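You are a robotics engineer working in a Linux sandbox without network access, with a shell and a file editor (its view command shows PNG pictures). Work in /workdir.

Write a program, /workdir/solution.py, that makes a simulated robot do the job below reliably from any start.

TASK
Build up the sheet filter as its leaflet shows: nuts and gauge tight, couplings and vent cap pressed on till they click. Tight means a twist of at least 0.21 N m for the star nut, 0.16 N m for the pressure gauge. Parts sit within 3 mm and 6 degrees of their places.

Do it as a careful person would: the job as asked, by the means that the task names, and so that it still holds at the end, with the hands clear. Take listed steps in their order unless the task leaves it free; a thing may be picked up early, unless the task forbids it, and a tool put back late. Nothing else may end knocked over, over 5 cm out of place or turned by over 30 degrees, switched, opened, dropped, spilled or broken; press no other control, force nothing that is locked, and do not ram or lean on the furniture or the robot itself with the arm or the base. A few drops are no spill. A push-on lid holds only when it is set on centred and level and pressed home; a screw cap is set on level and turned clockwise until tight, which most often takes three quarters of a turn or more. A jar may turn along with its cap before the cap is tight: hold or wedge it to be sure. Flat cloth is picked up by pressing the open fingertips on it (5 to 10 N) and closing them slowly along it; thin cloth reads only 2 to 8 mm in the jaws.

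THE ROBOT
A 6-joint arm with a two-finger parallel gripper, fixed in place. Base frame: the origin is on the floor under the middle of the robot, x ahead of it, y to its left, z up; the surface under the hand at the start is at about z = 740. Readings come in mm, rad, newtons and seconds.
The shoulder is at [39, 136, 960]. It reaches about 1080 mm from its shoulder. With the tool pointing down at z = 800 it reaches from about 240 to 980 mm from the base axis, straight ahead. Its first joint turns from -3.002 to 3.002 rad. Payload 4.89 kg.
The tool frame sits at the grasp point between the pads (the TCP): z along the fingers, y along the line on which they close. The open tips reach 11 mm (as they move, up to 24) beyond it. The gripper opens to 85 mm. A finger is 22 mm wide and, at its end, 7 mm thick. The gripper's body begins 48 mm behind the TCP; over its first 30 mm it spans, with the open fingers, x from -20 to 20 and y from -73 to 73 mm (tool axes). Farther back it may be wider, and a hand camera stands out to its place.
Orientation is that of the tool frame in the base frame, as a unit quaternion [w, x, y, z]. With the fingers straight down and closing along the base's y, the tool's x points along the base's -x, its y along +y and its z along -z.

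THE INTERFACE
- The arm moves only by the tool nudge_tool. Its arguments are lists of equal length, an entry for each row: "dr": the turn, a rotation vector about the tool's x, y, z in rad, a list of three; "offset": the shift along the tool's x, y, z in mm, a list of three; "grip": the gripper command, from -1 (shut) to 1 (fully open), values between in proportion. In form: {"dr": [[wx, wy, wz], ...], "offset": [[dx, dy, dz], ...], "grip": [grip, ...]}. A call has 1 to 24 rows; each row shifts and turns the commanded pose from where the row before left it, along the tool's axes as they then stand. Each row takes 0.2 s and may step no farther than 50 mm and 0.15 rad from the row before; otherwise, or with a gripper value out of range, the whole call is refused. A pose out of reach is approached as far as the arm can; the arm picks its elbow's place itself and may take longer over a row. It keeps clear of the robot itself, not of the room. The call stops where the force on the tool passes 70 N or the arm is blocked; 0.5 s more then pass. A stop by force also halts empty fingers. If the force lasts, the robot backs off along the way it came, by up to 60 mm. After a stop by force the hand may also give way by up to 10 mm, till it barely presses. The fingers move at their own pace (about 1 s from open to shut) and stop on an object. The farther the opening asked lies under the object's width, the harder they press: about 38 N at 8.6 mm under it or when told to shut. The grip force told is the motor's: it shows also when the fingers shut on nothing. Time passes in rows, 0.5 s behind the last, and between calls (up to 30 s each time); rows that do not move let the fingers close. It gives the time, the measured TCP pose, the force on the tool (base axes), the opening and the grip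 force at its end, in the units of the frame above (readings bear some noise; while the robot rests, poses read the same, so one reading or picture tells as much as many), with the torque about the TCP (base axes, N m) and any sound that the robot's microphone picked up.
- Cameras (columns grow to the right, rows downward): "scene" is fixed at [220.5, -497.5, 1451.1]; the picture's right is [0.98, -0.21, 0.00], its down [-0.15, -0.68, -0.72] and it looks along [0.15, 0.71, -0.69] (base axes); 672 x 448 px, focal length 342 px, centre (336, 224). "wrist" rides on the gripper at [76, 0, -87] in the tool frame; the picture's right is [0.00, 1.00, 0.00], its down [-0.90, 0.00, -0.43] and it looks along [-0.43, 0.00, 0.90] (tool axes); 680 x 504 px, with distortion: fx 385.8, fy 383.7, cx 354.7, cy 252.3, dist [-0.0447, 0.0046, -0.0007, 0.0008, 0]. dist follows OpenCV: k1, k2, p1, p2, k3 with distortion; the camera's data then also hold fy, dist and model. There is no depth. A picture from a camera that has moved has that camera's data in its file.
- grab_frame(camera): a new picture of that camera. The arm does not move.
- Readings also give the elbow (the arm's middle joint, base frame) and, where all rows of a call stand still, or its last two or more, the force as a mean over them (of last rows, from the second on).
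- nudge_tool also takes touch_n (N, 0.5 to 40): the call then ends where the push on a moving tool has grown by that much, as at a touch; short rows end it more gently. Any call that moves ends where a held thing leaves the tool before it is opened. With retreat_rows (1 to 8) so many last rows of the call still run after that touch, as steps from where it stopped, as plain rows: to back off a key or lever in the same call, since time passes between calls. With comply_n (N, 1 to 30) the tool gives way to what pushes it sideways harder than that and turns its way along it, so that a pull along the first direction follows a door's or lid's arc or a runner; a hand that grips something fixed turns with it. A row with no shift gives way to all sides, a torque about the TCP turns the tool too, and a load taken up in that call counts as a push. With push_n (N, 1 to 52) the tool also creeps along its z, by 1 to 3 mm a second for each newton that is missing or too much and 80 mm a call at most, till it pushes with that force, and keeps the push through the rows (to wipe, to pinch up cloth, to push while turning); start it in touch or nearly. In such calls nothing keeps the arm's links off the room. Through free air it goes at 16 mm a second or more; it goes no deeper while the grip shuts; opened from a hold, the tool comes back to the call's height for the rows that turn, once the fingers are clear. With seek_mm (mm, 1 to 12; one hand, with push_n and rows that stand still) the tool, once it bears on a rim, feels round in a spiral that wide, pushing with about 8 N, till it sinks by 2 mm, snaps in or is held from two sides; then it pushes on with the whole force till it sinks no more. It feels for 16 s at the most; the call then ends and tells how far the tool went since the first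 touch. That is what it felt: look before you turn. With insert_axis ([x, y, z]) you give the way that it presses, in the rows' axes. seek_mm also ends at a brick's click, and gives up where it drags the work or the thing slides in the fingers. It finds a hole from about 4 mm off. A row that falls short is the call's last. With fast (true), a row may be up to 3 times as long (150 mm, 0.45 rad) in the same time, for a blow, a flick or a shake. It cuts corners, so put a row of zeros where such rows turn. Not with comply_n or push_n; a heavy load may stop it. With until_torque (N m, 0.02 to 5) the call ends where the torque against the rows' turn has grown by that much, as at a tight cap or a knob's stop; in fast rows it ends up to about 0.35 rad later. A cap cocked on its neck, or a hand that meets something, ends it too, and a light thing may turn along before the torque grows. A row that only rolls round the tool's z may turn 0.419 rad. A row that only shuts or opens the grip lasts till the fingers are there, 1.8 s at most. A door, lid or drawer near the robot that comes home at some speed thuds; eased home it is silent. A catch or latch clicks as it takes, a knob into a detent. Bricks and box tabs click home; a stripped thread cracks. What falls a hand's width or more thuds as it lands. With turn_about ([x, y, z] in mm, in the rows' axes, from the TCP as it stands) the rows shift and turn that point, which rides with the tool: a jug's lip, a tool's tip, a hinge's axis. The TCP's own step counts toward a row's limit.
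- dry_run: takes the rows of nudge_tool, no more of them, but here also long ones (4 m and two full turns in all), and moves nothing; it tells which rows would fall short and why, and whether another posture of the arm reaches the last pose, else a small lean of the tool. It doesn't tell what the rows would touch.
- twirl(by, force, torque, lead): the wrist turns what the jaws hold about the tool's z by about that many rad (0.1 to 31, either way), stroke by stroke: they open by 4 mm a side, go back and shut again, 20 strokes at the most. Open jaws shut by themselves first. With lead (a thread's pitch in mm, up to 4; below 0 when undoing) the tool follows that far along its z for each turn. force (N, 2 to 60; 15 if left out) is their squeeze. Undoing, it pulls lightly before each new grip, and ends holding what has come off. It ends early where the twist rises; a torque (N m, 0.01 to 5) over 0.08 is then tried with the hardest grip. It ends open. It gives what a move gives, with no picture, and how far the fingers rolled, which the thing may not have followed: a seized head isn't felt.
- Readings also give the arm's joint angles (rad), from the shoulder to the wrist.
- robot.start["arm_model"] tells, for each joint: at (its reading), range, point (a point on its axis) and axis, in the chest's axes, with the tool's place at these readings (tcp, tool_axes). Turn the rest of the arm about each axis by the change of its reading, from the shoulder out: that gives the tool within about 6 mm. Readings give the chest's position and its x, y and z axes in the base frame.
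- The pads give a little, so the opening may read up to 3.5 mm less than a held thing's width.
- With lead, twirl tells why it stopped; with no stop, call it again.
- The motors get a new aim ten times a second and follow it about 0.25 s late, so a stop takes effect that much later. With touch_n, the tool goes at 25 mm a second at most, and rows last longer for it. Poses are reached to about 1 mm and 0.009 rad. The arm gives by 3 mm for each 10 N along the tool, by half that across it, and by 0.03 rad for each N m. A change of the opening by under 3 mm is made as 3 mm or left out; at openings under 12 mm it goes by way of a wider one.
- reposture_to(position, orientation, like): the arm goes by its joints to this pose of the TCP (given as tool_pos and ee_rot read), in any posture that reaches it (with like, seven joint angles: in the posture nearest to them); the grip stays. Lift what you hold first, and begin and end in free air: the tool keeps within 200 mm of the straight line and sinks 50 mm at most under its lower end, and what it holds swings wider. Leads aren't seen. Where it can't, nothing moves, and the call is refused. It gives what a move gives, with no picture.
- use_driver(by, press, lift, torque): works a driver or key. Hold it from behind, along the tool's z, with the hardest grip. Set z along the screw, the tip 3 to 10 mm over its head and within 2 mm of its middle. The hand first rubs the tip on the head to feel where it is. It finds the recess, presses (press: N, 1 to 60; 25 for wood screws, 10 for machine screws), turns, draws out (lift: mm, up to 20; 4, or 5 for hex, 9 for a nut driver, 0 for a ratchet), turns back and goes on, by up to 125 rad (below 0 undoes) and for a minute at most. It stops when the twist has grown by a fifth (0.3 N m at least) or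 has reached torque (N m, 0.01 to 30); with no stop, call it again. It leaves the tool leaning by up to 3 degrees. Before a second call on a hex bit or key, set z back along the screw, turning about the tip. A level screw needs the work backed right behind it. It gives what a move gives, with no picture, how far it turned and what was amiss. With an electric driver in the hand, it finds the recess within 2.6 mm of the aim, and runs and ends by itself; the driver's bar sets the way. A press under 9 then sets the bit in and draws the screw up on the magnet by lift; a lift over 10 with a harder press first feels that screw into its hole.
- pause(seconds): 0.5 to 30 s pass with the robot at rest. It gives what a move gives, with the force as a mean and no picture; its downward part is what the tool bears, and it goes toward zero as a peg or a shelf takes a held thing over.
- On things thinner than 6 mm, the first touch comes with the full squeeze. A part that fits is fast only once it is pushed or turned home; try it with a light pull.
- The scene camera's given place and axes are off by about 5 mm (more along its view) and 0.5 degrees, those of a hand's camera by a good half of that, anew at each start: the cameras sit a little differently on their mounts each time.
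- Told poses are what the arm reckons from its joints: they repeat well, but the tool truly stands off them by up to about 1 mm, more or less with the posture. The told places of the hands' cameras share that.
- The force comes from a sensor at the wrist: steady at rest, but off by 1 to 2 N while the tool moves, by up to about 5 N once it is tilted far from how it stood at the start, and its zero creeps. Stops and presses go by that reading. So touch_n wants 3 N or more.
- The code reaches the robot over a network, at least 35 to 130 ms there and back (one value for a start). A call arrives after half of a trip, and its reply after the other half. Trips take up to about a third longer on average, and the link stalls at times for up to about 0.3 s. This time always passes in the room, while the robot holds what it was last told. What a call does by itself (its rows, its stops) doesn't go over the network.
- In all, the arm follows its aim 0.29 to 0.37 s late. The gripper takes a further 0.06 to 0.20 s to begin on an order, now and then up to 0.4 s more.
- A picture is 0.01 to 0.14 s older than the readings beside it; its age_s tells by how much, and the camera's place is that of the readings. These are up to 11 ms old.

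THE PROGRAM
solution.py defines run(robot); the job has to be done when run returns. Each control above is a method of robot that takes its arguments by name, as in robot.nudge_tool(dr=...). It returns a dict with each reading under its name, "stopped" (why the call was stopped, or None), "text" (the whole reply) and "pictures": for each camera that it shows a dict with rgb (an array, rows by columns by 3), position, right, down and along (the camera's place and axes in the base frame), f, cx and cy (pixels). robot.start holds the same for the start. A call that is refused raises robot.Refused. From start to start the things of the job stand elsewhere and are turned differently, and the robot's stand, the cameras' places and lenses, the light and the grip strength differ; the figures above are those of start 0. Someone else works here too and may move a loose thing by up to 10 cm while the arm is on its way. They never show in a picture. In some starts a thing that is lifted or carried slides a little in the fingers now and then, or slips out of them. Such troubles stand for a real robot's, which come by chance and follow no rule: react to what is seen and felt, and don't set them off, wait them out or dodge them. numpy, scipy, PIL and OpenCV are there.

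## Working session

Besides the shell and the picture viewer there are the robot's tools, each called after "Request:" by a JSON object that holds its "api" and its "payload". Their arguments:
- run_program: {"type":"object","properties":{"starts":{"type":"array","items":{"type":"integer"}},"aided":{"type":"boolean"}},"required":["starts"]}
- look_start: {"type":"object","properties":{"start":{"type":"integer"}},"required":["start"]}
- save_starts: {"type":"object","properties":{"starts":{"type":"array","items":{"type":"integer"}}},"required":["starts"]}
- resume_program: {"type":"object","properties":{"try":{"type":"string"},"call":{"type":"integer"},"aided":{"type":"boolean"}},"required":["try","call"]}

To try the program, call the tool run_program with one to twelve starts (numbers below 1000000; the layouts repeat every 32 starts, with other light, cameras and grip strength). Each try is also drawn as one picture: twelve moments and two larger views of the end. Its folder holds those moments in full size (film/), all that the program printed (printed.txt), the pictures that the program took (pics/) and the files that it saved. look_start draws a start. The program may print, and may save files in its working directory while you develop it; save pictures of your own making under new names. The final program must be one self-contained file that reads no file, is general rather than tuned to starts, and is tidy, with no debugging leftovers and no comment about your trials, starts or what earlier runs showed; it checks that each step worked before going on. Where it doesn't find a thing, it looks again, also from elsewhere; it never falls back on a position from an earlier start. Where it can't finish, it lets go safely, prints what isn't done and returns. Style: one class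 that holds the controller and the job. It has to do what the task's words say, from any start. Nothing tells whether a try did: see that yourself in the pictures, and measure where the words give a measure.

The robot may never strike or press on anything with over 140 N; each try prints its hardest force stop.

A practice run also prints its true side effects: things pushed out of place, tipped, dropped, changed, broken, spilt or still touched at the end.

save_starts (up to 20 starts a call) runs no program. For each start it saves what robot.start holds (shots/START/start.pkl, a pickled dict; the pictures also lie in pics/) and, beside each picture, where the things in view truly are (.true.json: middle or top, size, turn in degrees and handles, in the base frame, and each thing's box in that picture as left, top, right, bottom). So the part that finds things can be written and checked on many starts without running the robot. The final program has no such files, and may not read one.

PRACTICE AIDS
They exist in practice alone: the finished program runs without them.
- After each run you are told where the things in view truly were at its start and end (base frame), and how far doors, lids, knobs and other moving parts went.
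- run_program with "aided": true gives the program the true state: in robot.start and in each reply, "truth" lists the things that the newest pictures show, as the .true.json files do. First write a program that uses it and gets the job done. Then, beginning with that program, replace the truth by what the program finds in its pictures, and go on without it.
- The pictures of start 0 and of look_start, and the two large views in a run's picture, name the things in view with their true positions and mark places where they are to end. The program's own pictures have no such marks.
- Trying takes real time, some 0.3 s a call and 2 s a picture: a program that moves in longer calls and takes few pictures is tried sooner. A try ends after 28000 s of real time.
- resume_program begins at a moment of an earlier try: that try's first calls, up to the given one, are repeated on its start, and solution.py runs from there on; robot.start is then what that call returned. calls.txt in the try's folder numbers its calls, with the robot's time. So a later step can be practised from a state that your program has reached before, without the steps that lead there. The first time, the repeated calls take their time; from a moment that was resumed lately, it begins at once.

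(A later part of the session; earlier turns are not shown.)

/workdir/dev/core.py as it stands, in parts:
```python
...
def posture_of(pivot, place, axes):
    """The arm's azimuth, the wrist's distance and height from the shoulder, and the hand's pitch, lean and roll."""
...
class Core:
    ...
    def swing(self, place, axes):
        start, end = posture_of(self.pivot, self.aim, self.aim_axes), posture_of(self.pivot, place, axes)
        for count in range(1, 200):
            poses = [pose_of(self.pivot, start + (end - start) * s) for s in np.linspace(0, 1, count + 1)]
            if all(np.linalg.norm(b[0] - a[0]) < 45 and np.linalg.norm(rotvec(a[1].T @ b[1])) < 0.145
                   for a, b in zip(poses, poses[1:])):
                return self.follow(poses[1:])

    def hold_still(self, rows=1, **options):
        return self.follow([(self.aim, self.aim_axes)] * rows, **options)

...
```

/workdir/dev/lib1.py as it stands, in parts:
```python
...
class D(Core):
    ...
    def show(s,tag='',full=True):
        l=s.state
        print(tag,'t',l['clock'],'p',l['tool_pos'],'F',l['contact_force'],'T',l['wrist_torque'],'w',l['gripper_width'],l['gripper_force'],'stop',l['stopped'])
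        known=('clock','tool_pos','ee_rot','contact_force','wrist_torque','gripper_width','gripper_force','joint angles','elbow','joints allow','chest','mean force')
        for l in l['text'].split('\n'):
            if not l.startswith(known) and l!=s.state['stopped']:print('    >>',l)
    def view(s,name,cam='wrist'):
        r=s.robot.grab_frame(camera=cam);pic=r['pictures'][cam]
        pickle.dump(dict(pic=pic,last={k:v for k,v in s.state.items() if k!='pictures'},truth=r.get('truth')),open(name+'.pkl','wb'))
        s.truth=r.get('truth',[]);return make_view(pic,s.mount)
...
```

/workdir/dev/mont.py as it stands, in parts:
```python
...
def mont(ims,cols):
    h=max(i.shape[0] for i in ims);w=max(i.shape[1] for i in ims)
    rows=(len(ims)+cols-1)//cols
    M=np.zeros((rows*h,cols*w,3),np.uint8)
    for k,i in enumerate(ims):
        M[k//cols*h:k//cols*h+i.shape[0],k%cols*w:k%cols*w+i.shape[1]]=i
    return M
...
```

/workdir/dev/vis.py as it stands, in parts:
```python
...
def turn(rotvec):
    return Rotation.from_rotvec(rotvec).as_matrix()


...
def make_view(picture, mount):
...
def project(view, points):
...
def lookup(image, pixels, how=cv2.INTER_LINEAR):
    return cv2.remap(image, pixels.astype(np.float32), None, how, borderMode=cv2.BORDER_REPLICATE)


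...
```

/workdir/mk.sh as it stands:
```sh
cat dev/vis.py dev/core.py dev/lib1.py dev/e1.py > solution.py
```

Request:
{"api": "run_program", "payload": {"starts": [0,3,4,7,11,16,19,20,21,22,26,29], "aided": true}}

```text
start 0: the program ran to its end; ended at 40 s after 32 calls; force stops 0; side effects: none; picture: runs/020_start0/film.png
truly, at the start (base frame, mm): filter sheet middle [357.0, 477.0, 754.0], turned -56.0 degrees; filter plate middle [562.0, 96.0, 746.0], turned 84.0 degrees; filter sheet middle [425.0, 523.0, 754.0], turned -56.0 degrees; filter plate middle [472.0, 257.0, 746.0], turned -50.0 degrees; filter sheet middle [493.0, 570.0, 754.0], turned -56.0 degrees; filter plate middle [785.0, 223.0, 746.0], turned -13.0 degrees; filter sheet middle [560.0, 616.0, 754.0], turned -56.0 degrees; pressure cover middle [789.0, 383.0, 752.0], turned 136.0 degrees; thrust collar middle [934.0, 322.0, 744.0], turned -93.0 degrees; thrust collar middle [677.0, 37.0, 744.0], turned 88.0 degrees; star nut middle [752.0, 79.0, 750.0], turned 137.0 degrees; star nut middle [972.0, 220.0, 750.0], turned -116.0 degrees; pressure gauge middle [158.0, 402.0, 755.0], turned -73.0 degrees; hose coupling middle [371.0, 353.0, 750.0], turned -63.0 degrees; hose coupling middle [293.0, 389.0, 750.0], turned -71.0 degrees
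truly, at the end (base frame, mm): filter sheet middle [357.0, 477.0, 754.0], turned -56.0 degrees; filter plate middle [562.0, 96.0, 746.0], turned 84.0 degrees; filter sheet middle [425.0, 523.0, 754.0], turned -56.0 degrees; filter plate middle [472.0, 257.0, 746.0], turned -50.0 degrees; filter sheet middle [493.0, 570.0, 754.0], turned -56.0 degrees; filter plate middle [785.0, 223.0, 746.0], turned -13.0 degrees; filter sheet middle [560.0, 616.0, 754.0], turned -56.0 degrees; pressure cover middle [789.0, 383.0, 752.0], turned 136.0 degrees; thrust collar middle [677.0, 37.0, 744.0], turned 88.0 degrees; star nut middle [752.0, 79.0, 750.0], turned 137.0 degrees; star nut middle [972.0, 220.0, 750.0], turned -116.0 degrees; pressure gauge middle [158.0, 402.0, 755.0], turned -73.0 degrees; hose coupling middle [371.0, 353.0, 750.0], turned -63.0 degrees; hose coupling middle [293.0, 389.0, 750.0], turned -71.0 degrees; sheet rest middle [459.0, 547.0, 746.0], turned -56.0 degrees; filter leaflet middle [808.0, 582.0, 873.0], turned -45.0 degrees
base [597.87 387.66 740.  ] -44.91473708250961 0

start 3: the program ran to its end; ended at 21 s after 10 calls; force stops 0; side effects: none; picture: runs/020_start3/film.png
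truly, at the start (base frame, mm): filter sheet middle [527.0, 418.0, 754.0], turned -41.0 degrees; filter plate middle [959.0, 65.0, 746.0], turned -119.0 degrees; filter sheet middle [581.0, 479.0, 754.0], turned -41.0 degrees; filter plate middle [923.0, 212.0, 746.0], turned -171.0 degrees; filter sheet middle [635.0, 541.0, 754.0], turned -41.0 degrees; filter plate middle [739.0, 65.0, 746.0], turned -121.0 degrees; filter sheet middle [689.0, 603.0, 754.0], turned -41.0 degrees; pressure cover middle [993.0, 306.0, 752.0], turned -52.0 degrees; star nut middle [846.0, 414.0, 750.0], turned -87.0 degrees; star nut middle [1098.0, 219.0, 750.0], turned 166.0 degrees; pressure gauge middle [492.0, 262.0, 755.0], turned -93.0 degrees; hose coupling middle [654.0, 197.0, 750.0], turned 46.0 degrees; hose coupling middle [772.0, 536.0, 750.0], turned 82.0 degrees; vent cap middle [642.0, 404.0, 749.0], turned 119.0 degrees
truly, at the end (base frame, mm): filter sheet middle [527.0, 418.0, 754.0], turned -41.0 degrees; filter plate middle [959.0, 65.0, 746.0], turned -119.0 degrees; filter sheet middle [581.0, 479.0, 754.0], turned -41.0 degrees; filter plate middle [923.0, 212.0, 746.0], turned -171.0 degrees; filter sheet middle [635.0, 541.0, 754.0], turned -41.0 degrees; filter plate middle [739.0, 65.0, 746.0], turned -121.0 degrees; filter sheet middle [689.0, 603.0, 754.0], turned -41.0 degrees; pressure cover middle [993.0, 306.0, 752.0], turned -52.0 degrees; thrust collar middle [871.0, 99.0, 744.0], turned -98.0 degrees; star nut middle [846.0, 414.0, 750.0], turned -87.0 degrees; star nut middle [1098.0, 219.0, 750.0], turned 166.0 degrees; pressure gauge middle [492.0, 262.0, 755.0], turned -93.0 degrees; hose coupling middle [654.0, 197.0, 750.0], turned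 46.0 degrees; hose coupling middle [772.0, 536.0, 750.0], turned 82.0 degrees; vent cap middle [642.0, 404.0, 749.0], turned 119.0 degrees
no base

start 4: the program ran to its end; ended at 41 s after 32 calls; force stops 0; side effects: none; picture: runs/020_start4/film.png
truly, at the start (base frame, mm): filter sheet middle [513.0, 442.0, 754.0], turned -45.0 degrees; filter plate middle [880.0, 241.0, 746.0], turned -139.0 degrees; filter sheet middle [571.0, 500.0, 754.0], turned -45.0 degrees; filter plate middle [551.0, 226.0, 746.0], turned -104.0 degrees; filter sheet middle [629.0, 558.0, 754.0], turned -45.0 degrees; filter plate middle [806.0, 9.0, 746.0], turned -171.0 degrees; filter sheet middle [687.0, 616.0, 754.0], turned -45.0 degrees; pressure cover middle [846.0, 418.0, 752.0], turned -23.0 degrees; star nut middle [1067.0, 284.0, 750.0], turned -99.0 degrees; star nut middle [888.0, 82.0, 750.0], turned -139.0 degrees; pressure gauge middle [696.0, 728.0, 755.0], turned -149.0 degrees; hose coupling middle [410.0, 512.0, 750.0], turned 157.0 degrees; hose coupling middle [511.0, 599.0, 750.0], turned 150.0 degrees; vent cap middle [313.0, 501.0, 749.0], turned -176.0 degrees
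truly, at the end (base frame, mm): filter sheet middle [513.0, 442.0, 754.0], turned -45.0 degrees; filter plate middle [880.0, 241.0, 746.0], turned -139.0 degrees; filter sheet middle [571.0, 500.0, 754.0], turned -45.0 degrees; filter plate middle [551.0, 226.0, 746.0], turned -104.0 degrees; filter sheet middle [629.0, 558.0, 754.0], turned -45.0 degrees; filter plate middle [806.0, 9.0, 746.0], turned -171.0 degrees; filter sheet middle [687.0, 616.0, 754.0], turned -45.0 degrees; pressure cover middle [846.0, 418.0, 752.0], turned -23.0 degrees; thrust collar middle [685.0, 176.0, 744.0], turned 121.0 degrees; star nut middle [1067.0, 284.0, 750.0], turned -99.0 degrees; star nut middle [888.0, 82.0, 750.0], turned -139.0 degrees; pressure gauge middle [696.0, 728.0, 755.0], turned -149.0 degrees; hose coupling middle [410.0, 512.0, 750.0], turned 157.0 degrees; hose coupling middle [511.0, 599.0, 750.0], turned 150.0 degrees; vent cap middle [313.0, 501.0, 749.0], turned -176.0 degrees; sheet rest middle [600.0, 529.0, 746.0], turned -45.0 degrees
base [745.56 384.28 740.  ] -44.96156873273024 0

start 7: the program ran to its end; ended at 19 s after 10 calls; force stops 0; side effects: none; picture: runs/020_start7/film.png
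truly, at the start (base frame, mm): filter sheet middle [861.0, -308.0, 754.0], turned 73.0 degrees; filter plate middle [907.0, -72.0, 746.0], turned 175.0 degrees; filter sheet middle [783.0, -284.0, 754.0], turned 73.0 degrees; filter plate middle [824.0, 140.0, 746.0], turned -106.0 degrees; filter sheet middle [704.0, -260.0, 754.0], turned 73.0 degrees; filter plate middle [582.0, 154.0, 746.0], turned 85.0 degrees; filter sheet middle [626.0, -235.0, 754.0], turned 73.0 degrees; pressure cover middle [591.0, -74.0, 752.0], turned 78.0 degrees; thrust collar middle [570.0, 255.0, 744.0], turned -27.0 degrees; star nut middle [889.0, 253.0, 750.0], turned 167.0 degrees; star nut middle [426.0, 268.0, 750.0], turned -88.0 degrees; pressure gauge middle [512.0, -418.0, 755.0], turned -154.0 degrees; hose coupling middle [707.0, -416.0, 750.0], turned 155.0 degrees; hose coupling middle [545.0, -328.0, 750.0], turned 120.0 degrees; vent cap middle [628.0, -496.0, 749.0], turned 172.0 degrees
truly, at the end (base frame, mm): filter sheet middle [861.0, -308.0, 754.0], turned 73.0 degrees; filter plate middle [907.0, -72.0, 746.0], turned 175.0 degrees; filter sheet middle [783.0, -284.0, 754.0], turned 73.0 degrees; filter plate middle [824.0, 140.0, 746.0], turned -106.0 degrees; filter sheet middle [704.0, -260.0, 754.0], turned 73.0 degrees; filter plate middle [582.0, 154.0, 746.0], turned 85.0 degrees; filter sheet middle [626.0, -235.0, 754.0], turned 73.0 degrees; pressure cover middle [591.0, -74.0, 752.0], turned 78.0 degrees; thrust collar middle [570.0, 255.0, 744.0], turned -27.0 degrees; star nut middle [889.0, 253.0, 750.0], turned 167.0 degrees; star nut middle [426.0, 268.0, 750.0], turned -88.0 degrees; pressure gauge middle [512.0, -418.0, 755.0],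 turned -154.0 degrees; hose coupling middle [707.0, -416.0, 750.0], turned 155.0 degrees; hose coupling middle [545.0, -328.0, 750.0], turned 120.0 degrees; vent cap middle [628.0, -496.0, 749.0], turned 172.0 degrees
no base

start 11: the program ran to its end; ended at 40 s after 32 calls; force stops 0; side effects: none; picture: runs/020_start11/film.png
truly, at the start (base frame, mm): filter sheet middle [429.0, 403.0, 754.0], turned -41.0 degrees; filter plate middle [486.0, 193.0, 746.0], turned -41.0 degrees; filter sheet middle [483.0, 465.0, 754.0], turned -41.0 degrees; filter plate middle [826.0, 130.0, 746.0], turned 33.0 degrees; filter sheet middle [536.0, 527.0, 754.0], turned -41.0 degrees; filter plate middle [891.0, 296.0, 746.0], turned -18.0 degrees; filter sheet middle [590.0, 589.0, 754.0], turned -41.0 degrees; pressure cover middle [1080.0, 234.0, 752.0], turned -33.0 degrees; thrust collar middle [833.0, 386.0, 744.0], turned -15.0 degrees; star nut middle [754.0, 194.0, 750.0], turned -123.0 degrees; star nut middle [738.0, -77.0, 750.0], turned 73.0 degrees; pressure gauge middle [532.0, 692.0, 755.0], turned 140.0 degrees; hose coupling middle [460.0, 666.0, 750.0], turned 52.0 degrees; hose coupling middle [360.0, 382.0, 750.0], turned -39.0 degrees; vent cap middle [590.0, 759.0, 749.0], turned 174.0 degrees; sheet rest middle [510.0, 496.0, 746.0], turned -41.0 degrees
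truly, at the end (base frame, mm): filter sheet middle [429.0, 403.0, 754.0], turned -41.0 degrees; filter plate middle [486.0, 193.0, 746.0], turned -41.0 degrees; filter sheet middle [483.0, 465.0, 754.0], turned -41.0 degrees; filter plate middle [826.0, 130.0, 746.0], turned 33.0 degrees; filter sheet middle [536.0, 527.0, 754.0], turned -41.0 degrees; filter plate middle [891.0, 296.0, 746.0], turned -18.0 degrees; filter sheet middle [590.0, 589.0, 754.0], turned -41.0 degrees; pressure cover middle [1080.0, 234.0, 752.0], turned -33.0 degrees; star nut middle [754.0, 194.0, 750.0], turned -123.0 degrees; star nut middle [738.0, -77.0, 750.0], turned 73.0 degrees; pressure gauge middle [532.0, 692.0, 755.0], turned 140.0 degrees; hose coupling middle [360.0, 382.0, 750.0], turned -39.0 degrees; sheet rest middle [510.0, 496.0, 746.0], turned -41.0 degrees; filter leaflet middle [880.0, 555.0, 873.0], turned -44.0 degrees
base [708.56 345.93 740.  ] -45.16978893979098 0

start 16: the program ran to its end; ended at 21 s after 10 calls; force stops 0; side effects: none; picture: runs/020_start16/film.png
truly, at the start (base frame, mm): filter sheet middle [323.0, 359.0, 754.0], turned -37.0 degrees; filter plate middle [757.0, 212.0, 746.0], turned -53.0 degrees; filter sheet middle [372.0, 425.0, 754.0], turned -37.0 degrees; filter plate middle [685.0, 79.0, 746.0], turned -37.0 degrees; filter sheet middle [421.0, 491.0, 754.0], turned -37.0 degrees; filter plate middle [967.0, 143.0, 746.0], turned 34.0 degrees; filter sheet middle [470.0, 557.0, 754.0], turned -37.0 degrees; pressure cover middle [833.0, 278.0, 752.0], turned -47.0 degrees; thrust collar middle [476.0, 85.0, 744.0], turned 172.0 degrees; thrust collar middle [584.0, 140.0, 744.0], turned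 156.0 degrees; star nut middle [719.0, 332.0, 750.0], turned 87.0 degrees; star nut middle [871.0, 163.0, 750.0], turned -12.0 degrees; pressure gauge middle [583.0, 445.0, 755.0], turned -118.0 degrees; hose coupling middle [221.0, 485.0, 750.0], turned -156.0 degrees; hose coupling middle [502.0, 687.0, 750.0], turned 87.0 degrees; vent cap middle [667.0, 353.0, 749.0], turned -7.0 degrees
truly, at the end (base frame, mm): filter sheet middle [323.0, 359.0, 754.0], turned -37.0 degrees; filter plate middle [757.0, 212.0, 746.0], turned -53.0 degrees; filter sheet middle [372.0, 425.0, 754.0], turned -37.0 degrees; filter plate middle [685.0, 79.0, 746.0], turned -37.0 degrees; filter sheet middle [421.0, 491.0, 754.0], turned -37.0 degrees; filter plate middle [967.0, 143.0, 746.0], turned 34.0 degrees; filter sheet middle [470.0, 557.0, 754.0], turned -37.0 degrees; pressure cover middle [833.0, 278.0, 752.0], turned -47.0 degrees; thrust collar middle [584.0, 140.0, 744.0], turned 156.0 degrees; star nut middle [719.0, 332.0, 750.0], turned 87.0 degrees; star nut middle [871.0, 163.0, 750.0], turned -12.0 degrees; pressure gauge middle [583.0, 445.0, 755.0], turned -118.0 degrees; hose coupling middle [221.0, 485.0, 750.0], turned -156.0 degrees; hose coupling middle [502.0, 687.0, 750.0], turned 87.0 degrees; vent cap middle [667.0, 353.0, 749.0], turned -7.0 degrees; sheet rest middle [396.0, 458.0, 746.0], turned -37.0 degrees
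no base

start 19: the program ran to its end; ended at 44 s after 34 calls; force stops 0; side effects: none; picture: runs/020_start19/film.png
truly, at the start (base frame, mm): filter sheet middle [376.0, 484.0, 754.0], turned -38.0 degrees; filter plate middle [654.0, 171.0, 746.0], turned -117.0 degrees; filter sheet middle [426.0, 548.0, 754.0], turned -38.0 degrees; filter plate middle [747.0, 252.0, 746.0], turned -45.0 degrees; filter sheet middle [477.0, 613.0, 754.0], turned -38.0 degrees; filter plate middle [843.0, 173.0, 746.0], turned -135.0 degrees; filter sheet middle [527.0, 678.0, 754.0], turned -38.0 degrees; pressure cover middle [806.0, 395.0, 752.0], turned -54.0 degrees; thrust collar middle [585.0, 257.0, 744.0], turned -106.0 degrees; thrust collar middle [949.0, 220.0, 744.0], turned -154.0 degrees; star nut middle [670.0, 534.0, 750.0], turned -174.0 degrees; star nut middle [993.0, 243.0, 750.0], turned 103.0 degrees; pressure gauge middle [606.0, 810.0, 755.0], turned -107.0 degrees; hose coupling middle [354.0, 685.0, 750.0], turned -104.0 degrees; hose coupling middle [310.0, 616.0, 750.0], turned -98.0 degrees; vent cap middle [541.0, 757.0, 749.0], turned -27.0 degrees
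truly, at the end (base frame, mm): filter sheet middle [376.0, 484.0, 754.0], turned -38.0 degrees; filter plate middle [654.0, 171.0, 746.0], turned -117.0 degrees; filter sheet middle [426.0, 548.0, 754.0], turned -38.0 degrees; filter plate middle [747.0, 252.0, 746.0], turned -45.0 degrees; filter sheet middle [477.0, 613.0, 754.0], turned -38.0 degrees; filter plate middle [843.0, 173.0, 746.0], turned -135.0 degrees; filter sheet middle [527.0, 678.0, 754.0], turned -38.0 degrees; pressure cover middle [806.0, 395.0, 752.0], turned -54.0 degrees; thrust collar middle [585.0, 257.0, 744.0], turned -106.0 degrees; star nut middle [670.0, 534.0, 750.0], turned -174.0 degrees; star nut middle [993.0, 243.0, 750.0], turned 103.0 degrees; pressure gauge middle [606.0, 810.0, 755.0], turned -107.0 degrees; hose coupling middle [354.0, 685.0, 750.0], turned -104.0 degrees; hose coupling middle [310.0, 616.0, 750.0], turned -98.0 degrees; vent cap middle [541.0, 757.0, 749.0], turned -27.0 degrees; sheet rest middle [451.0, 581.0, 746.0], turned -38.0 degrees
base [631.89 421.47 740.  ] -45.08017628600743 1

start 20: the program ran to its end; ended at 40 s after 30 calls; force stops 0; side effects: none; picture: runs/020_start20/film.png
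truly, at the start (base frame, mm): filter sheet middle [570.0, 337.0, 754.0], turned -110.0 degrees; filter plate middle [482.0, -112.0, 746.0], turned -57.0 degrees; filter sheet middle [647.0, 309.0, 754.0], turned -110.0 degrees; filter plate middle [614.0, -151.0, 746.0], turned -82.0 degrees; filter sheet middle [725.0, 281.0, 754.0], turned -110.0 degrees; filter plate middle [722.0, -191.0, 746.0], turned -79.0 degrees; filter sheet middle [802.0, 253.0, 754.0], turned -110.0 degrees; pressure cover middle [810.0, -91.0, 752.0], turned -85.0 degrees; thrust collar middle [652.0, -302.0, 744.0], turned 162.0 degrees; thrust collar middle [900.0, -265.0, 744.0], turned 18.0 degrees; star nut middle [827.0, 19.0, 750.0], turned -139.0 degrees; star nut middle [763.0, -299.0, 750.0], turned 152.0 degrees; pressure gauge middle [481.0, 41.0, 755.0], turned -173.0 degrees; hose coupling middle [776.0, 527.0, 750.0], turned 176.0 degrees; hose coupling middle [969.0, 336.0, 750.0], turned -159.0 degrees; vent cap middle [820.0, 445.0, 749.0], turned -44.0 degrees
truly, at the end (base frame, mm): filter sheet middle [570.0, 337.0, 754.0], turned -110.0 degrees; filter plate middle [482.0, -112.0, 746.0], turned -57.0 degrees; filter sheet middle [647.0, 309.0, 754.0], turned -110.0 degrees; filter plate middle [614.0, -151.0, 746.0], turned -82.0 degrees; filter sheet middle [725.0, 281.0, 754.0], turned -110.0 degrees; filter plate middle [722.0, -191.0, 746.0], turned -79.0 degrees; filter sheet middle [802.0, 253.0, 754.0], turned -110.0 degrees; pressure cover middle [810.0, -91.0, 752.0], turned -85.0 degrees; thrust collar middle [652.0, -302.0, 744.0], turned 162.0 degrees; star nut middle [827.0, 19.0, 750.0], turned -139.0 degrees; star nut middle [763.0, -299.0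, 750.0], turned 152.0 degrees; pressure gauge middle [481.0, 41.0, 755.0], turned -173.0 degrees; hose coupling middle [776.0, 527.0, 750.0], turned 176.0 degrees; hose coupling middle [969.0, 336.0, 750.0], turned -159.0 degrees; vent cap middle [820.0, 445.0, 749.0], turned -44.0 degrees; filter leaflet middle [975.0, 78.0, 873.0], turned -91.0 degrees
base [697.32  52.1  740.  ] -89.83357211306672 0

start 21: the program ran to its end; ended at 46 s after 32 calls; force stops 0; side effects: none; picture: runs/020_start21/film.png
truly, at the start (base frame, mm): filter sheet middle [404.0, 566.0, 754.0], turned -50.0 degrees; filter plate middle [605.0, 231.0, 746.0], turned -175.0 degrees; filter sheet middle [467.0, 618.0, 754.0], turned -50.0 degrees; filter plate middle [472.0, 374.0, 746.0], turned -79.0 degrees; filter sheet middle [529.0, 671.0, 754.0], turned -50.0 degrees; filter plate middle [998.0, 401.0, 746.0], turned -51.0 degrees; filter sheet middle [592.0, 724.0, 754.0], turned -50.0 degrees; pressure cover middle [847.0, 476.0, 752.0], turned -42.0 degrees; thrust collar middle [713.0, 283.0, 744.0], turned 39.0 degrees; star nut middle [777.0, 335.0, 750.0], turned -27.0 degrees; star nut middle [813.0, 283.0, 750.0], turned 75.0 degrees; pressure gauge middle [529.0, 824.0, 755.0], turned -126.0 degrees; hose coupling middle [327.0, 526.0, 750.0], turned -159.0 degrees; vent cap middle [741.0, 600.0, 749.0], turned 30.0 degrees; sheet rest middle [498.0, 645.0, 746.0], turned -50.0 degrees
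truly, at the end (base frame, mm): filter sheet middle [404.0, 566.0, 754.0], turned -50.0 degrees; filter plate middle [605.0, 231.0, 746.0], turned -175.0 degrees; filter sheet middle [467.0, 618.0, 754.0], turned -50.0 degrees; filter plate middle [472.0, 374.0, 746.0], turned -79.0 degrees; filter sheet middle [529.0, 671.0, 754.0], turned -50.0 degrees; filter plate middle [998.0, 401.0, 746.0], turned -51.0 degrees; filter sheet middle [592.0, 724.0, 754.0], turned -50.0 degrees; pressure cover middle [847.0, 476.0, 752.0], turned -42.0 degrees; thrust collar middle [713.0, 283.0, 744.0], turned 39.0 degrees; thrust collar middle [788.0, 203.0, 744.0], turned 32.0 degrees; star nut middle [777.0, 335.0, 750.0], turned -27.0 degrees; star nut middle [813.0, 283.0, 750.0], turned 75.0 degrees; pressure gauge middle [529.0, 824.0, 755.0], turned -126.0 degrees; hose coupling middle [327.0, 526.0, 750.0], turned -159.0 degrees; sheet rest middle [498.0, 645.0, 746.0], turned -50.0 degrees; filter leaflet middle [837.0, 692.0, 873.0], turned -45.0 degrees
base [636.46 489.33 740.  ] -45.30321140241259 0

start 22: the program ran to its end; ended at 63 s after 41 calls; force stops 0; side effects: none; picture: runs/020_start22/film.png
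truly, at the start (base frame, mm): filter sheet middle [413.0, 442.0, 754.0], turned -30.0 degrees; filter plate middle [613.0, 143.0, 746.0], turned 80.0 degrees; filter sheet middle [453.0, 514.0, 754.0], turned -30.0 degrees; filter plate middle [746.0, 279.0, 746.0], turned -53.0 degrees; filter sheet middle [494.0, 585.0, 754.0], turned -30.0 degrees; filter plate middle [854.0, 344.0, 746.0], turned 106.0 degrees; filter sheet middle [534.0, 656.0, 754.0], turned -30.0 degrees; pressure cover middle [1035.0, 371.0, 752.0], turned -25.0 degrees; thrust collar middle [909.0, 168.0, 744.0], turned 43.0 degrees; thrust collar middle [603.0, 282.0, 744.0], turned -63.0 degrees; star nut middle [720.0, 200.0, 750.0], turned 96.0 degrees; star nut middle [988.0, 307.0, 750.0], turned -138.0 degrees; pressure gauge middle [765.0, 531.0, 755.0], turned 45.0 degrees; hose coupling middle [531.0, 332.0, 750.0], turned 155.0 degrees; hose coupling middle [254.0, 611.0, 750.0], turned -12.0 degrees; vent cap middle [356.0, 644.0, 749.0], turned 106.0 degrees
truly, at the end (base frame, mm): filter sheet middle [413.0, 442.0, 754.0], turned -30.0 degrees; filter plate middle [613.0, 143.0, 746.0], turned 80.0 degrees; filter sheet middle [453.0, 514.0, 754.0], turned -30.0 degrees; filter plate middle [746.0, 279.0, 746.0], turned -53.0 degrees; filter sheet middle [494.0, 585.0, 754.0], turned -30.0 degrees; filter plate middle [854.0, 344.0, 746.0], turned 106.0 degrees; filter sheet middle [534.0, 656.0, 754.0], turned -30.0 degrees; pressure cover middle [1035.0, 371.0, 752.0], turned -25.0 degrees; thrust collar middle [603.0, 282.0, 744.0], turned -63.0 degrees; star nut middle [720.0, 200.0, 750.0], turned 96.0 degrees; pressure gauge middle [765.0, 531.0, 755.0], turned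 45.0 degrees; hose coupling middle [531.0, 332.0, 750.0], turned 155.0 degrees; hose coupling middle [254.0, 611.0, 750.0], turned -12.0 degrees; vent cap middle [356.0, 644.0, 749.0], turned 106.0 degrees; sheet rest middle [473.0, 549.0, 746.0], turned -30.0 degrees; filter leaflet middle [847.0, 674.0, 873.0], turned -43.0 degrees
base [671.79 458.44 740.  ] -45.17276402291064 4

start 26: the program ran to its end; ended at 42 s after 32 calls; force stops 0; side effects: none; picture: runs/020_start26/film.png
truly, at the start (base frame, mm): filter sheet middle [481.0, 401.0, 754.0], turned -44.0 degrees; filter plate middle [549.0, 196.0, 746.0], turned 128.0 degrees; filter sheet middle [538.0, 460.0, 754.0], turned -44.0 degrees; filter plate middle [801.0, 423.0, 746.0], turned 138.0 degrees; filter sheet middle [595.0, 519.0, 754.0], turned -44.0 degrees; filter plate middle [890.0, 226.0, 746.0], turned -47.0 degrees; filter sheet middle [652.0, 578.0, 754.0], turned -44.0 degrees; pressure cover middle [1052.0, 301.0, 752.0], turned 139.0 degrees; thrust collar middle [685.0, 170.0, 744.0], turned -22.0 degrees; thrust collar middle [870.0, 139.0, 744.0], turned 118.0 degrees; star nut middle [713.0, 68.0, 750.0], turned -157.0 degrees; star nut middle [988.0, 178.0, 750.0], turned 157.0 degrees; pressure gauge middle [569.0, 706.0, 755.0], turned 34.0 degrees; hose coupling middle [388.0, 398.0, 750.0], turned -7.0 degrees; hose coupling middle [340.0, 483.0, 750.0], turned -5.0 degrees; vent cap middle [443.0, 574.0, 749.0], turned -113.0 degrees
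truly, at the end (base frame, mm): filter sheet middle [481.0, 401.0, 754.0], turned -44.0 degrees; filter plate middle [549.0, 196.0, 746.0], turned 128.0 degrees; filter sheet middle [538.0, 460.0, 754.0], turned -44.0 degrees; filter plate middle [801.0, 423.0, 746.0], turned 138.0 degrees; filter sheet middle [595.0, 519.0, 754.0], turned -44.0 degrees; filter plate middle [890.0, 226.0, 746.0], turned -47.0 degrees; filter sheet middle [652.0, 578.0, 754.0], turned -44.0 degrees; pressure cover middle [1052.0, 301.0, 752.0], turned 139.0 degrees; thrust collar middle [685.0, 170.0, 744.0], turned -22.0 degrees; thrust collar middle [870.0, 139.0, 744.0], turned 118.0 degrees; star nut middle [713.0, 68.0, 750.0], turned -157.0 degrees; star nut middle [988.0, 178.0, 750.0], turned 157.0 degrees; pressure gauge middle [569.0, 706.0, 755.0], turned 34.0 degrees; hose coupling middle [388.0, 398.0, 750.0], turned -7.0 degrees; hose coupling middle [340.0, 483.0, 750.0], turned -5.0 degrees; sheet rest middle [566.0, 490.0, 746.0], turned -44.0 degrees
base [703.08 340.85 740.  ] -44.98734799716004 0

start 29: the program ran to its end; ended at 41 s after 32 calls; force stops 0; side effects: none; picture: runs/020_start29/film.png
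truly, at the start (base frame, mm): filter sheet middle [477.0, -760.0, 754.0], turned 45.0 degrees; filter plate middle [768.0, -664.0, 746.0], turned 171.0 degrees; filter sheet middle [419.0, -702.0, 754.0], turned 45.0 degrees; filter plate middle [798.0, -480.0, 746.0], turned 55.0 degrees; filter sheet middle [361.0, -644.0, 754.0], turned 45.0 degrees; filter plate middle [684.0, -437.0, 746.0], turned 10.0 degrees; filter sheet middle [303.0, -586.0, 754.0], turned 45.0 degrees; pressure cover middle [590.0, -295.0, 752.0], turned 44.0 degrees; thrust collar middle [560.0, -136.0, 744.0], turned -124.0 degrees; star nut middle [475.0, -421.0, 750.0], turned -49.0 degrees; star nut middle [688.0, -297.0, 750.0], turned -121.0 degrees; pressure gauge middle [159.0, -718.0, 755.0], turned 92.0 degrees; hose coupling middle [218.0, -657.0, 750.0], turned -142.0 degrees; hose coupling middle [606.0, -850.0, 750.0], turned 145.0 degrees; vent cap middle [265.0, -785.0, 749.0], turned 171.0 degrees; filter leaflet middle [288.0, -383.0, 873.0], turned 45.0 degrees
truly, at the end (base frame, mm): filter sheet middle [477.0, -760.0, 754.0], turned 45.0 degrees; filter plate middle [768.0, -664.0, 746.0], turned 171.0 degrees; filter sheet middle [419.0, -702.0, 754.0], turned 45.0 degrees; filter plate middle [798.0, -480.0, 746.0], turned 55.0 degrees; filter sheet middle [361.0, -644.0, 754.0], turned 45.0 degrees; filter plate middle [684.0, -437.0, 746.0], turned 10.0 degrees; filter sheet middle [303.0, -586.0, 754.0], turned 45.0 degrees; pressure cover middle [590.0, -295.0, 752.0], turned 44.0 degrees; thrust collar middle [742.0, -186.0, 744.0], turned 30.0 degrees; thrust collar middle [560.0, -136.0, 744.0], turned -124.0 degrees; star nut middle [475.0,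 -421.0, 750.0], turned -49.0 degrees; star nut middle [688.0, -297.0, 750.0], turned -121.0 degrees; pressure gauge middle [159.0, -718.0, 755.0], turned 92.0 degrees; hose coupling middle [218.0, -657.0, 750.0], turned -142.0 degrees; hose coupling middle [606.0, -850.0, 750.0], turned 145.0 degrees; vent cap middle [265.0, -785.0, 749.0], turned 171.0 degrees
base [ 537.69 -533.77  740.  ] 44.67986841173602 0
```

```bash
cd /workdir; for d in runs/0[23]*; do echo $d $(cat $d/printed.txt | cut -c1-150); done
```

```text
runs/020_start0 base [597.87 387.66 740. ] -44.91473708250961 0
runs/020_start11 base [708.56 345.93 740. ] -45.16978893979098 0
runs/020_start16 no base
runs/020_start19 base [631.89 421.47 740. ] -45.08017628600743 1
runs/020_start20 base [697.32 52.1 740. ] -89.83357211306672 0
runs/020_start21 base [636.46 489.33 740. ] -45.30321140241259 0
runs/020_start22 base [671.79 458.44 740. ] -45.17276402291064 4
runs/020_start26 base [703.08 340.85 740. ] -44.98734799716004 0
runs/020_start29 base [ 537.69 -533.77 740. ] 44.67986841173602 0
runs/020_start3 no base
runs/020_start4 base [745.56 384.28 740. ] -44.96156873273024 0
runs/020_start7 no base
```

```bash
cd /workdir; export OMP_NUM_THREADS=1 OPENBLAS_NUM_THREADS=1; python - <<'EOF'
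import pickle,glob
for r in ('012','013','014','015','016','018'):
    L=[]
    for f in glob.glob(f'runs/{r}_start0/*.pkl'):
        d=pickle.load(open(f,'rb'))
        for t in d.get('truth') or []:
            if 'leaflet' in t['name']:L.append((d['last']['clock'],f.split('/')[-1][:-4],t['centre'][:2],t['yaw']))
    L.sort();print(r,[l for i,l in enumerate(L) if i==0 or l[2]!=L[i-1][2]])
EOF
cat > dev/sv.py <<'EOF'
import pickle,json,sys,time,glob
exec(open('dev/vis.py').read())
from dev.mont import mont
np.set_printoptions(precision=2,suppress=True,linewidth=200)
def load(f,tag,mount=np.zeros(6)):
    d=pickle.load(open(f,'rb'));out=[]
    for p in d['pics']:
        if p['tag']==tag:
            q=dict(p['pic']);q['rgb']=cv2.imdecode(q['rgb'],1);out.append(make_view(q,mount))
    return out,d
FILES=sorted(glob.glob('runs/*/survey.pkl'))
def paint(t):
    im=np.zeros(t['red'].shape+(3,));im[:]=(60,90,60)
    for k,c in dict(white=(255,255,255),black=(0,0,0),red=(0,0,255),blue=(255,80,0),yellow=(0,230,255)).items():im+=(np.array(c)-im)*t[k][...,None]
    return im.astype(np.uint8)
def bgr(v):return v.rgb[...,::-1].astype(np.uint8).copy()
EOF
cat > dev/t.py <<'EOF'
from dev.sv import *
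V,d=load('runs/020_start26/survey.pkl','cal')
cv2.imwrite('dev/a.png',mont([cv2.resize(bgr(v),None,fx=.72,fy=.72,interpolation=cv2.INTER_AREA) for v in V]+[cv2.resize(bgr(load('runs/020_start26/survey.pkl','survey')[0][7]),None,fx=.72,fy=.72,interpolation=cv2.INTER_AREA)],3))
EOF
python -m dev.t
```

```text
012 [(57.0, 's1a', [808.0, 582.0], -45.0)]
013 [(62.4, 's1a', [808.0, 582.0], -45.0)]
014 []
015 []
016 [(361.0, 'tw0', [819.0, 594.0], -43.0)]
018 [(689.3, 'x', [819.0, 594.0], -43.0)]
```

View /workdir/dev/a.png

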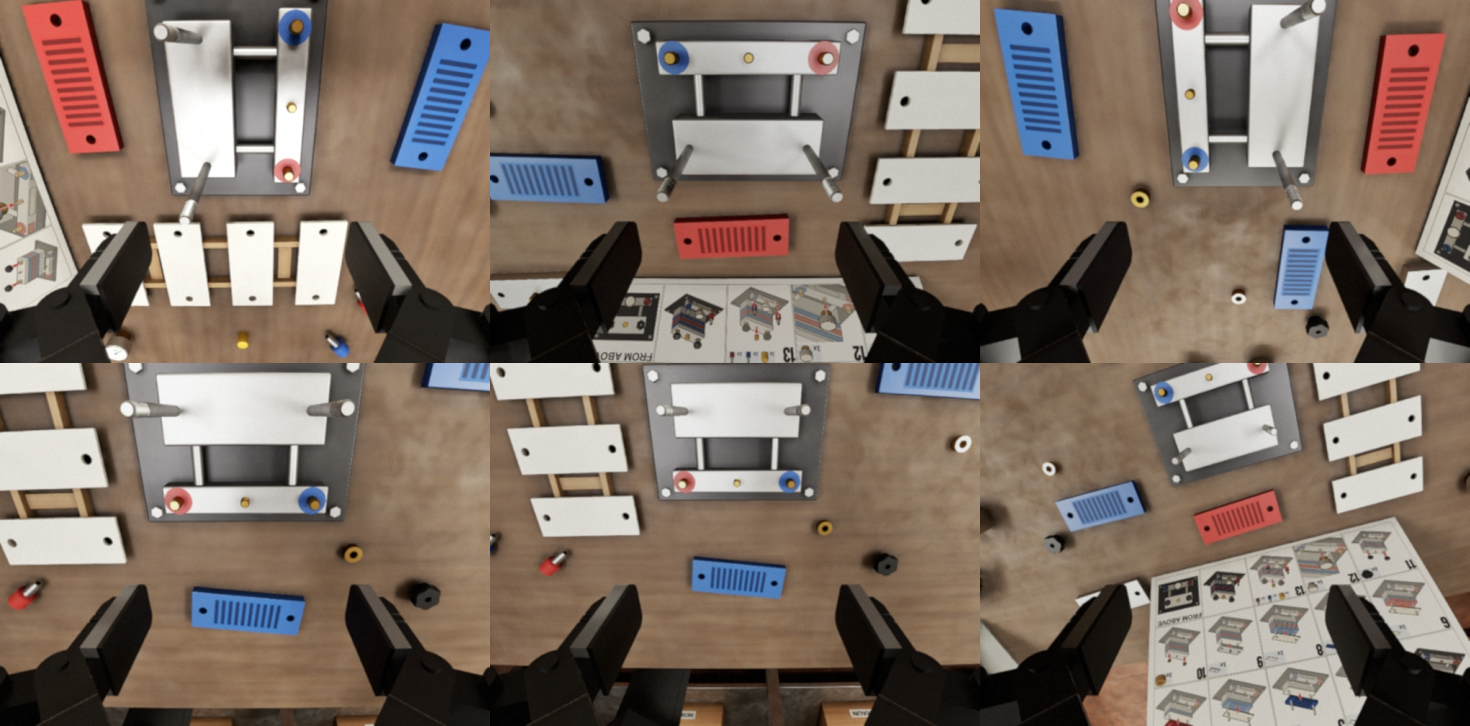

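```bash
cd /workdir; ls runs/012_start0/film runs/016_start0/film | tr '\n' ' '; python - <<'EOF'
import cv2,glob,numpy as np
from dev.mont import mont
ims=[]
for r in ('012','016'):
    F=sorted(f for f in glob.glob(f'runs/{r}_start0/film/*.png') if 'wrist' not in f)
    a=cv2.imread(F[0])
    for f in (F[-3:] if r=='012' else F[:3]):
        b=cv2.imread(f);print(f,b.shape)
        ims.append(cv2.resize(b[30:230,330:560],None,fx=2,fy=2,interpolation=cv2.INTER_CUBIC))
    s=cv2.imread('shots/0/pics/000_scene.png')
    for f in F:
        b=cv2.imread(f);t=s[130:165,470:505];m=cv2.matchTemplate(b[120:175,460:515],t,cv2.TM_CCOEFF_NORMED);print(f[-14:],np.array(cv2.minMaxLoc(m)[3])-10,round(m.max(),2),end='; ')
cv2.imwrite('dev/a.png',mont(ims,3))
EOF
```

```text
runs/012_start0/film: 00_0s.png 01_15s.png 02_36s.png 03_48s.png 04_61s.png 05_80s.png 06_94s.png 07_115s.png 08_128s.png 09_145s.png 10_174s.png 11_191s.png  runs/016_start0/film: 00_222s.png 01_236s.png 02_249s.png 03_249s.png 04_264s.png 05_279s.png 06_294s.png 07_361s.png 08_415s.png 09_415s.png 10_468s.png 11_468s.png runs/012_start0/film/09_145s.png (400, 640, 3)
runs/012_start0/film/10_174s.png (400, 640, 3)
runs/012_start0/film/11_191s.png (400, 640, 3)
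film/00_0s.png [10  2] 0.22; ilm/01_15s.png [10  2] 0.25; ilm/02_36s.png [10  2] 0.25; ilm/03_48s.png [10  2] 0.25; ilm/04_61s.png [10  2] 0.25; ilm/05_80s.png [10  2] 0.25; ilm/06_94s.png [10  2] 0.25; lm/07_115s.png [10  2] 0.25; lm/08_128s.png [10 -1] 0.25; lm/09_145s.png [10  2] 0.25; lm/10_174s.png [10 -2] 0.2; lm/11_191s.png [10  2] 0.22; runs/016_start0/film/00_222s.png (400, 640, 3)
runs/016_start0/film/01_236s.png (400, 640, 3)
runs/016_start0/film/02_249s.png (400, 640, 3)
lm/00_222s.png [10  2] 0.22; lm/01_236s.png [10  2] 0.25; lm/02_249s.png [10  2] 0.26; lm/03_249s.png [10  2] 0.26; lm/04_264s.png [5 3] 0.31; lm/05_279s.png [10  2] 0.25; lm/06_294s.png [-10 -10] 0.34; lm/07_361s.png [10  2] 0.25; lm/08_415s.png [10  2] 0.25; lm/09_415s.png [10  2] 0.25; lm/10_468s.png [10  2] 0.25; lm/11_468s.png [10  2] 0.22; 
```

View /workdir/dev/a.png

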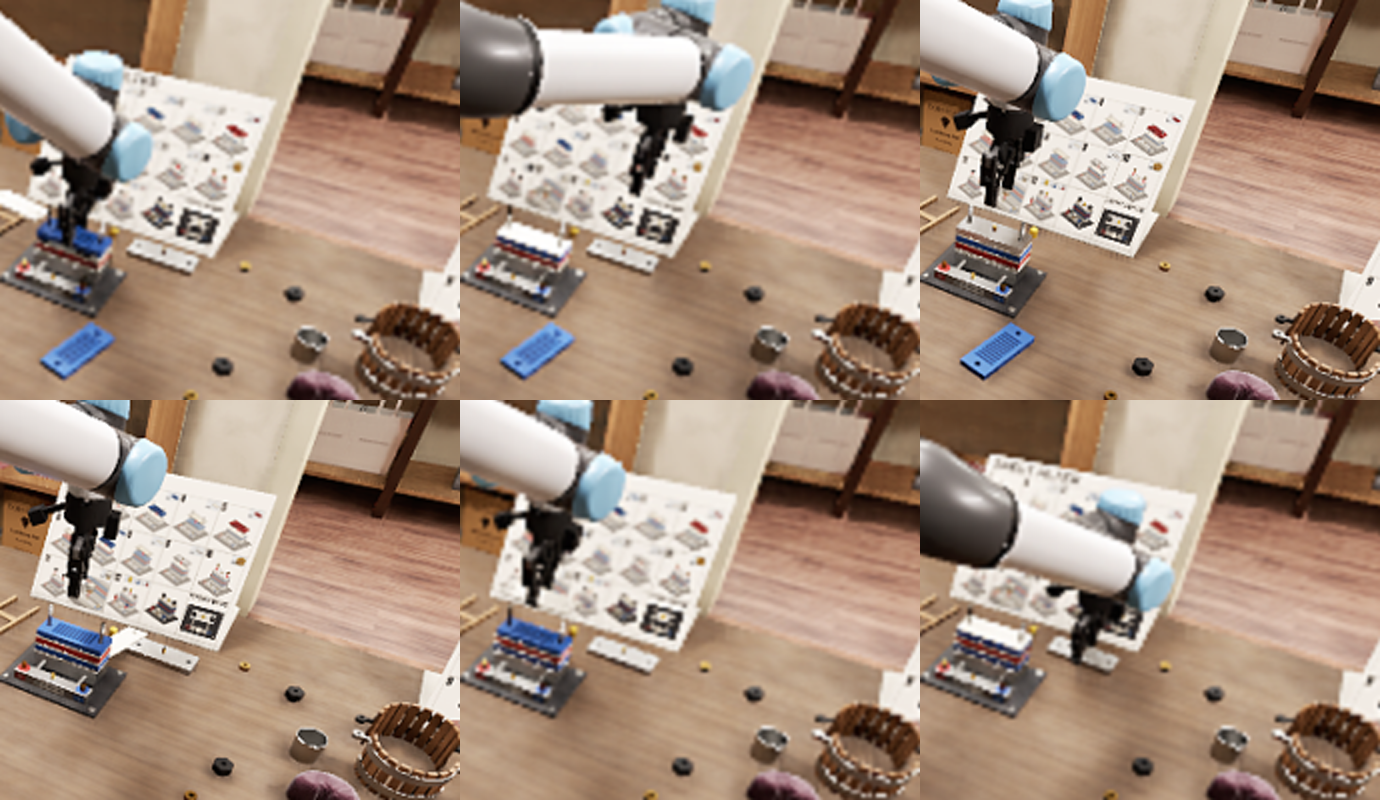

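```bash
cd /workdir; cp dev/e1.py dev/e_survey.py; cat > dev/e1.py <<'EOF'
def run(robot):
    a=D(robot)
    cam=np.array([220.5,-497.5,1451.1]);al=np.array([.15,.71,-.69]);al/=np.linalg.norm(al)
    ri=np.array([.98,-.21,0]);ri-=al*(al@ri);ri/=np.linalg.norm(ri);dn=np.cross(al,ri)
    z=dn;p=cam+al*470+dn*130+ri*150
    R=np.column_stack([ri,np.cross(z,ri),z])
    for i,(k,w) in enumerate(((np.pi,85),(np.pi/2,85),(np.pi/2,35),(-np.pi/2,35))):
        Rk=R@turn([0,0,k]);print(posture_of(a.pivot,p,Rk));a.opening=w
        print(a.swing(p,Rk));a.hold_still(3);a.view('h%d'%i,'scene')
EOF
sh mk.sh
```

```text
(no output)
```

Request:
{"api": "run_program", "payload": {"starts": [0]}}

```text
start 0: the program ran to its end; ended at 18 s after 12 calls; force stops 0; side effects: none; picture: runs/021_start0/film.png
truly, at the start (base frame, mm): filter sheet middle [357.0, 477.0, 754.0], turned -56.0 degrees; filter plate middle [562.0, 96.0, 746.0], turned 84.0 degrees; filter sheet middle [425.0, 523.0, 754.0], turned -56.0 degrees; filter plate middle [472.0, 257.0, 746.0], turned -50.0 degrees; filter sheet middle [493.0, 570.0, 754.0], turned -56.0 degrees; filter plate middle [785.0, 223.0, 746.0], turned -13.0 degrees; filter sheet middle [560.0, 616.0, 754.0], turned -56.0 degrees; pressure cover middle [789.0, 383.0, 752.0], turned 136.0 degrees; thrust collar middle [934.0, 322.0, 744.0], turned -93.0 degrees; thrust collar middle [677.0, 37.0, 744.0], turned 88.0 degrees; star nut middle [752.0, 79.0, 750.0], turned 137.0 degrees; star nut middle [972.0, 220.0, 750.0], turned -116.0 degrees; pressure gauge middle [158.0, 402.0, 755.0], turned -73.0 degrees; hose coupling middle [371.0, 353.0, 750.0], turned -63.0 degrees; hose coupling middle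 [293.0, 389.0, 750.0], turned -71.0 degrees
truly, at the end (base frame, mm): filter plate middle [562.0, 96.0, 746.0], turned 84.0 degrees; filter plate middle [472.0, 257.0, 746.0], turned -50.0 degrees; filter plate middle [785.0, 223.0, 746.0], turned -13.0 degrees; star nut middle [752.0, 79.0, 750.0], turned 137.0 degrees; star nut middle [972.0, 220.0, 750.0], turned -116.0 degrees
[ -0.63 295.91 212.3    0.37  -0.68  -0.55]
True
[ -0.63 295.91 212.3    0.37  -0.68  -2.12]
True
[ -0.63 295.91 212.3    0.37  -0.68  -2.12]
True
[ -0.63 295.91 212.3    0.37  -0.68   1.02]
True
```

```bash
cd /workdir; cat > dev/t.py <<'EOF'
from dev.sv import *
ims=[]
for i,ax in ((0,0),(1,1),(2,1)):
    d=pickle.load(open(f'runs/021_start0/h{i}.pkl','rb'));v=make_view(d['pic'],np.zeros(6))
    w,x,y,z=d['last']['ee_rot'];R=Rotation.from_quat([x,y,z,w]).as_matrix();p=np.array(d['last']['tool_pos'])
    a,b=np.meshgrid(np.arange(-130,130,.5),np.arange(-330,40,.5))
    im=lookup(v.rgb,project(v,p+a[...,None]*R[:,ax]+b[...,None]*R[:,2]),cv2.INTER_CUBIC).clip(0,255)
    im=(255*(im/255)**.6).astype(np.uint8)[...,::-1].copy()
    for k in range(-120,130,40):cv2.line(im,((k+130)*2,0),((k+130)*2,740),(0,255,0),1);cv2.putText(im,str(k),((k+130)*2,735),0,.45,(0,0,255),1)
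    for k in range(-320,40,40):cv2.line(im,(0,(k+330)*2),(520,(k+330)*2),(0,255,0),1);cv2.putText(im,str(k),(0,(k+330)*2),0,.45,(0,0,255),1)
    ims.append(im)
cv2.imwrite('dev/a.png',mont(ims,3))
EOF
python -m dev.t
```

```text
(no output)
```

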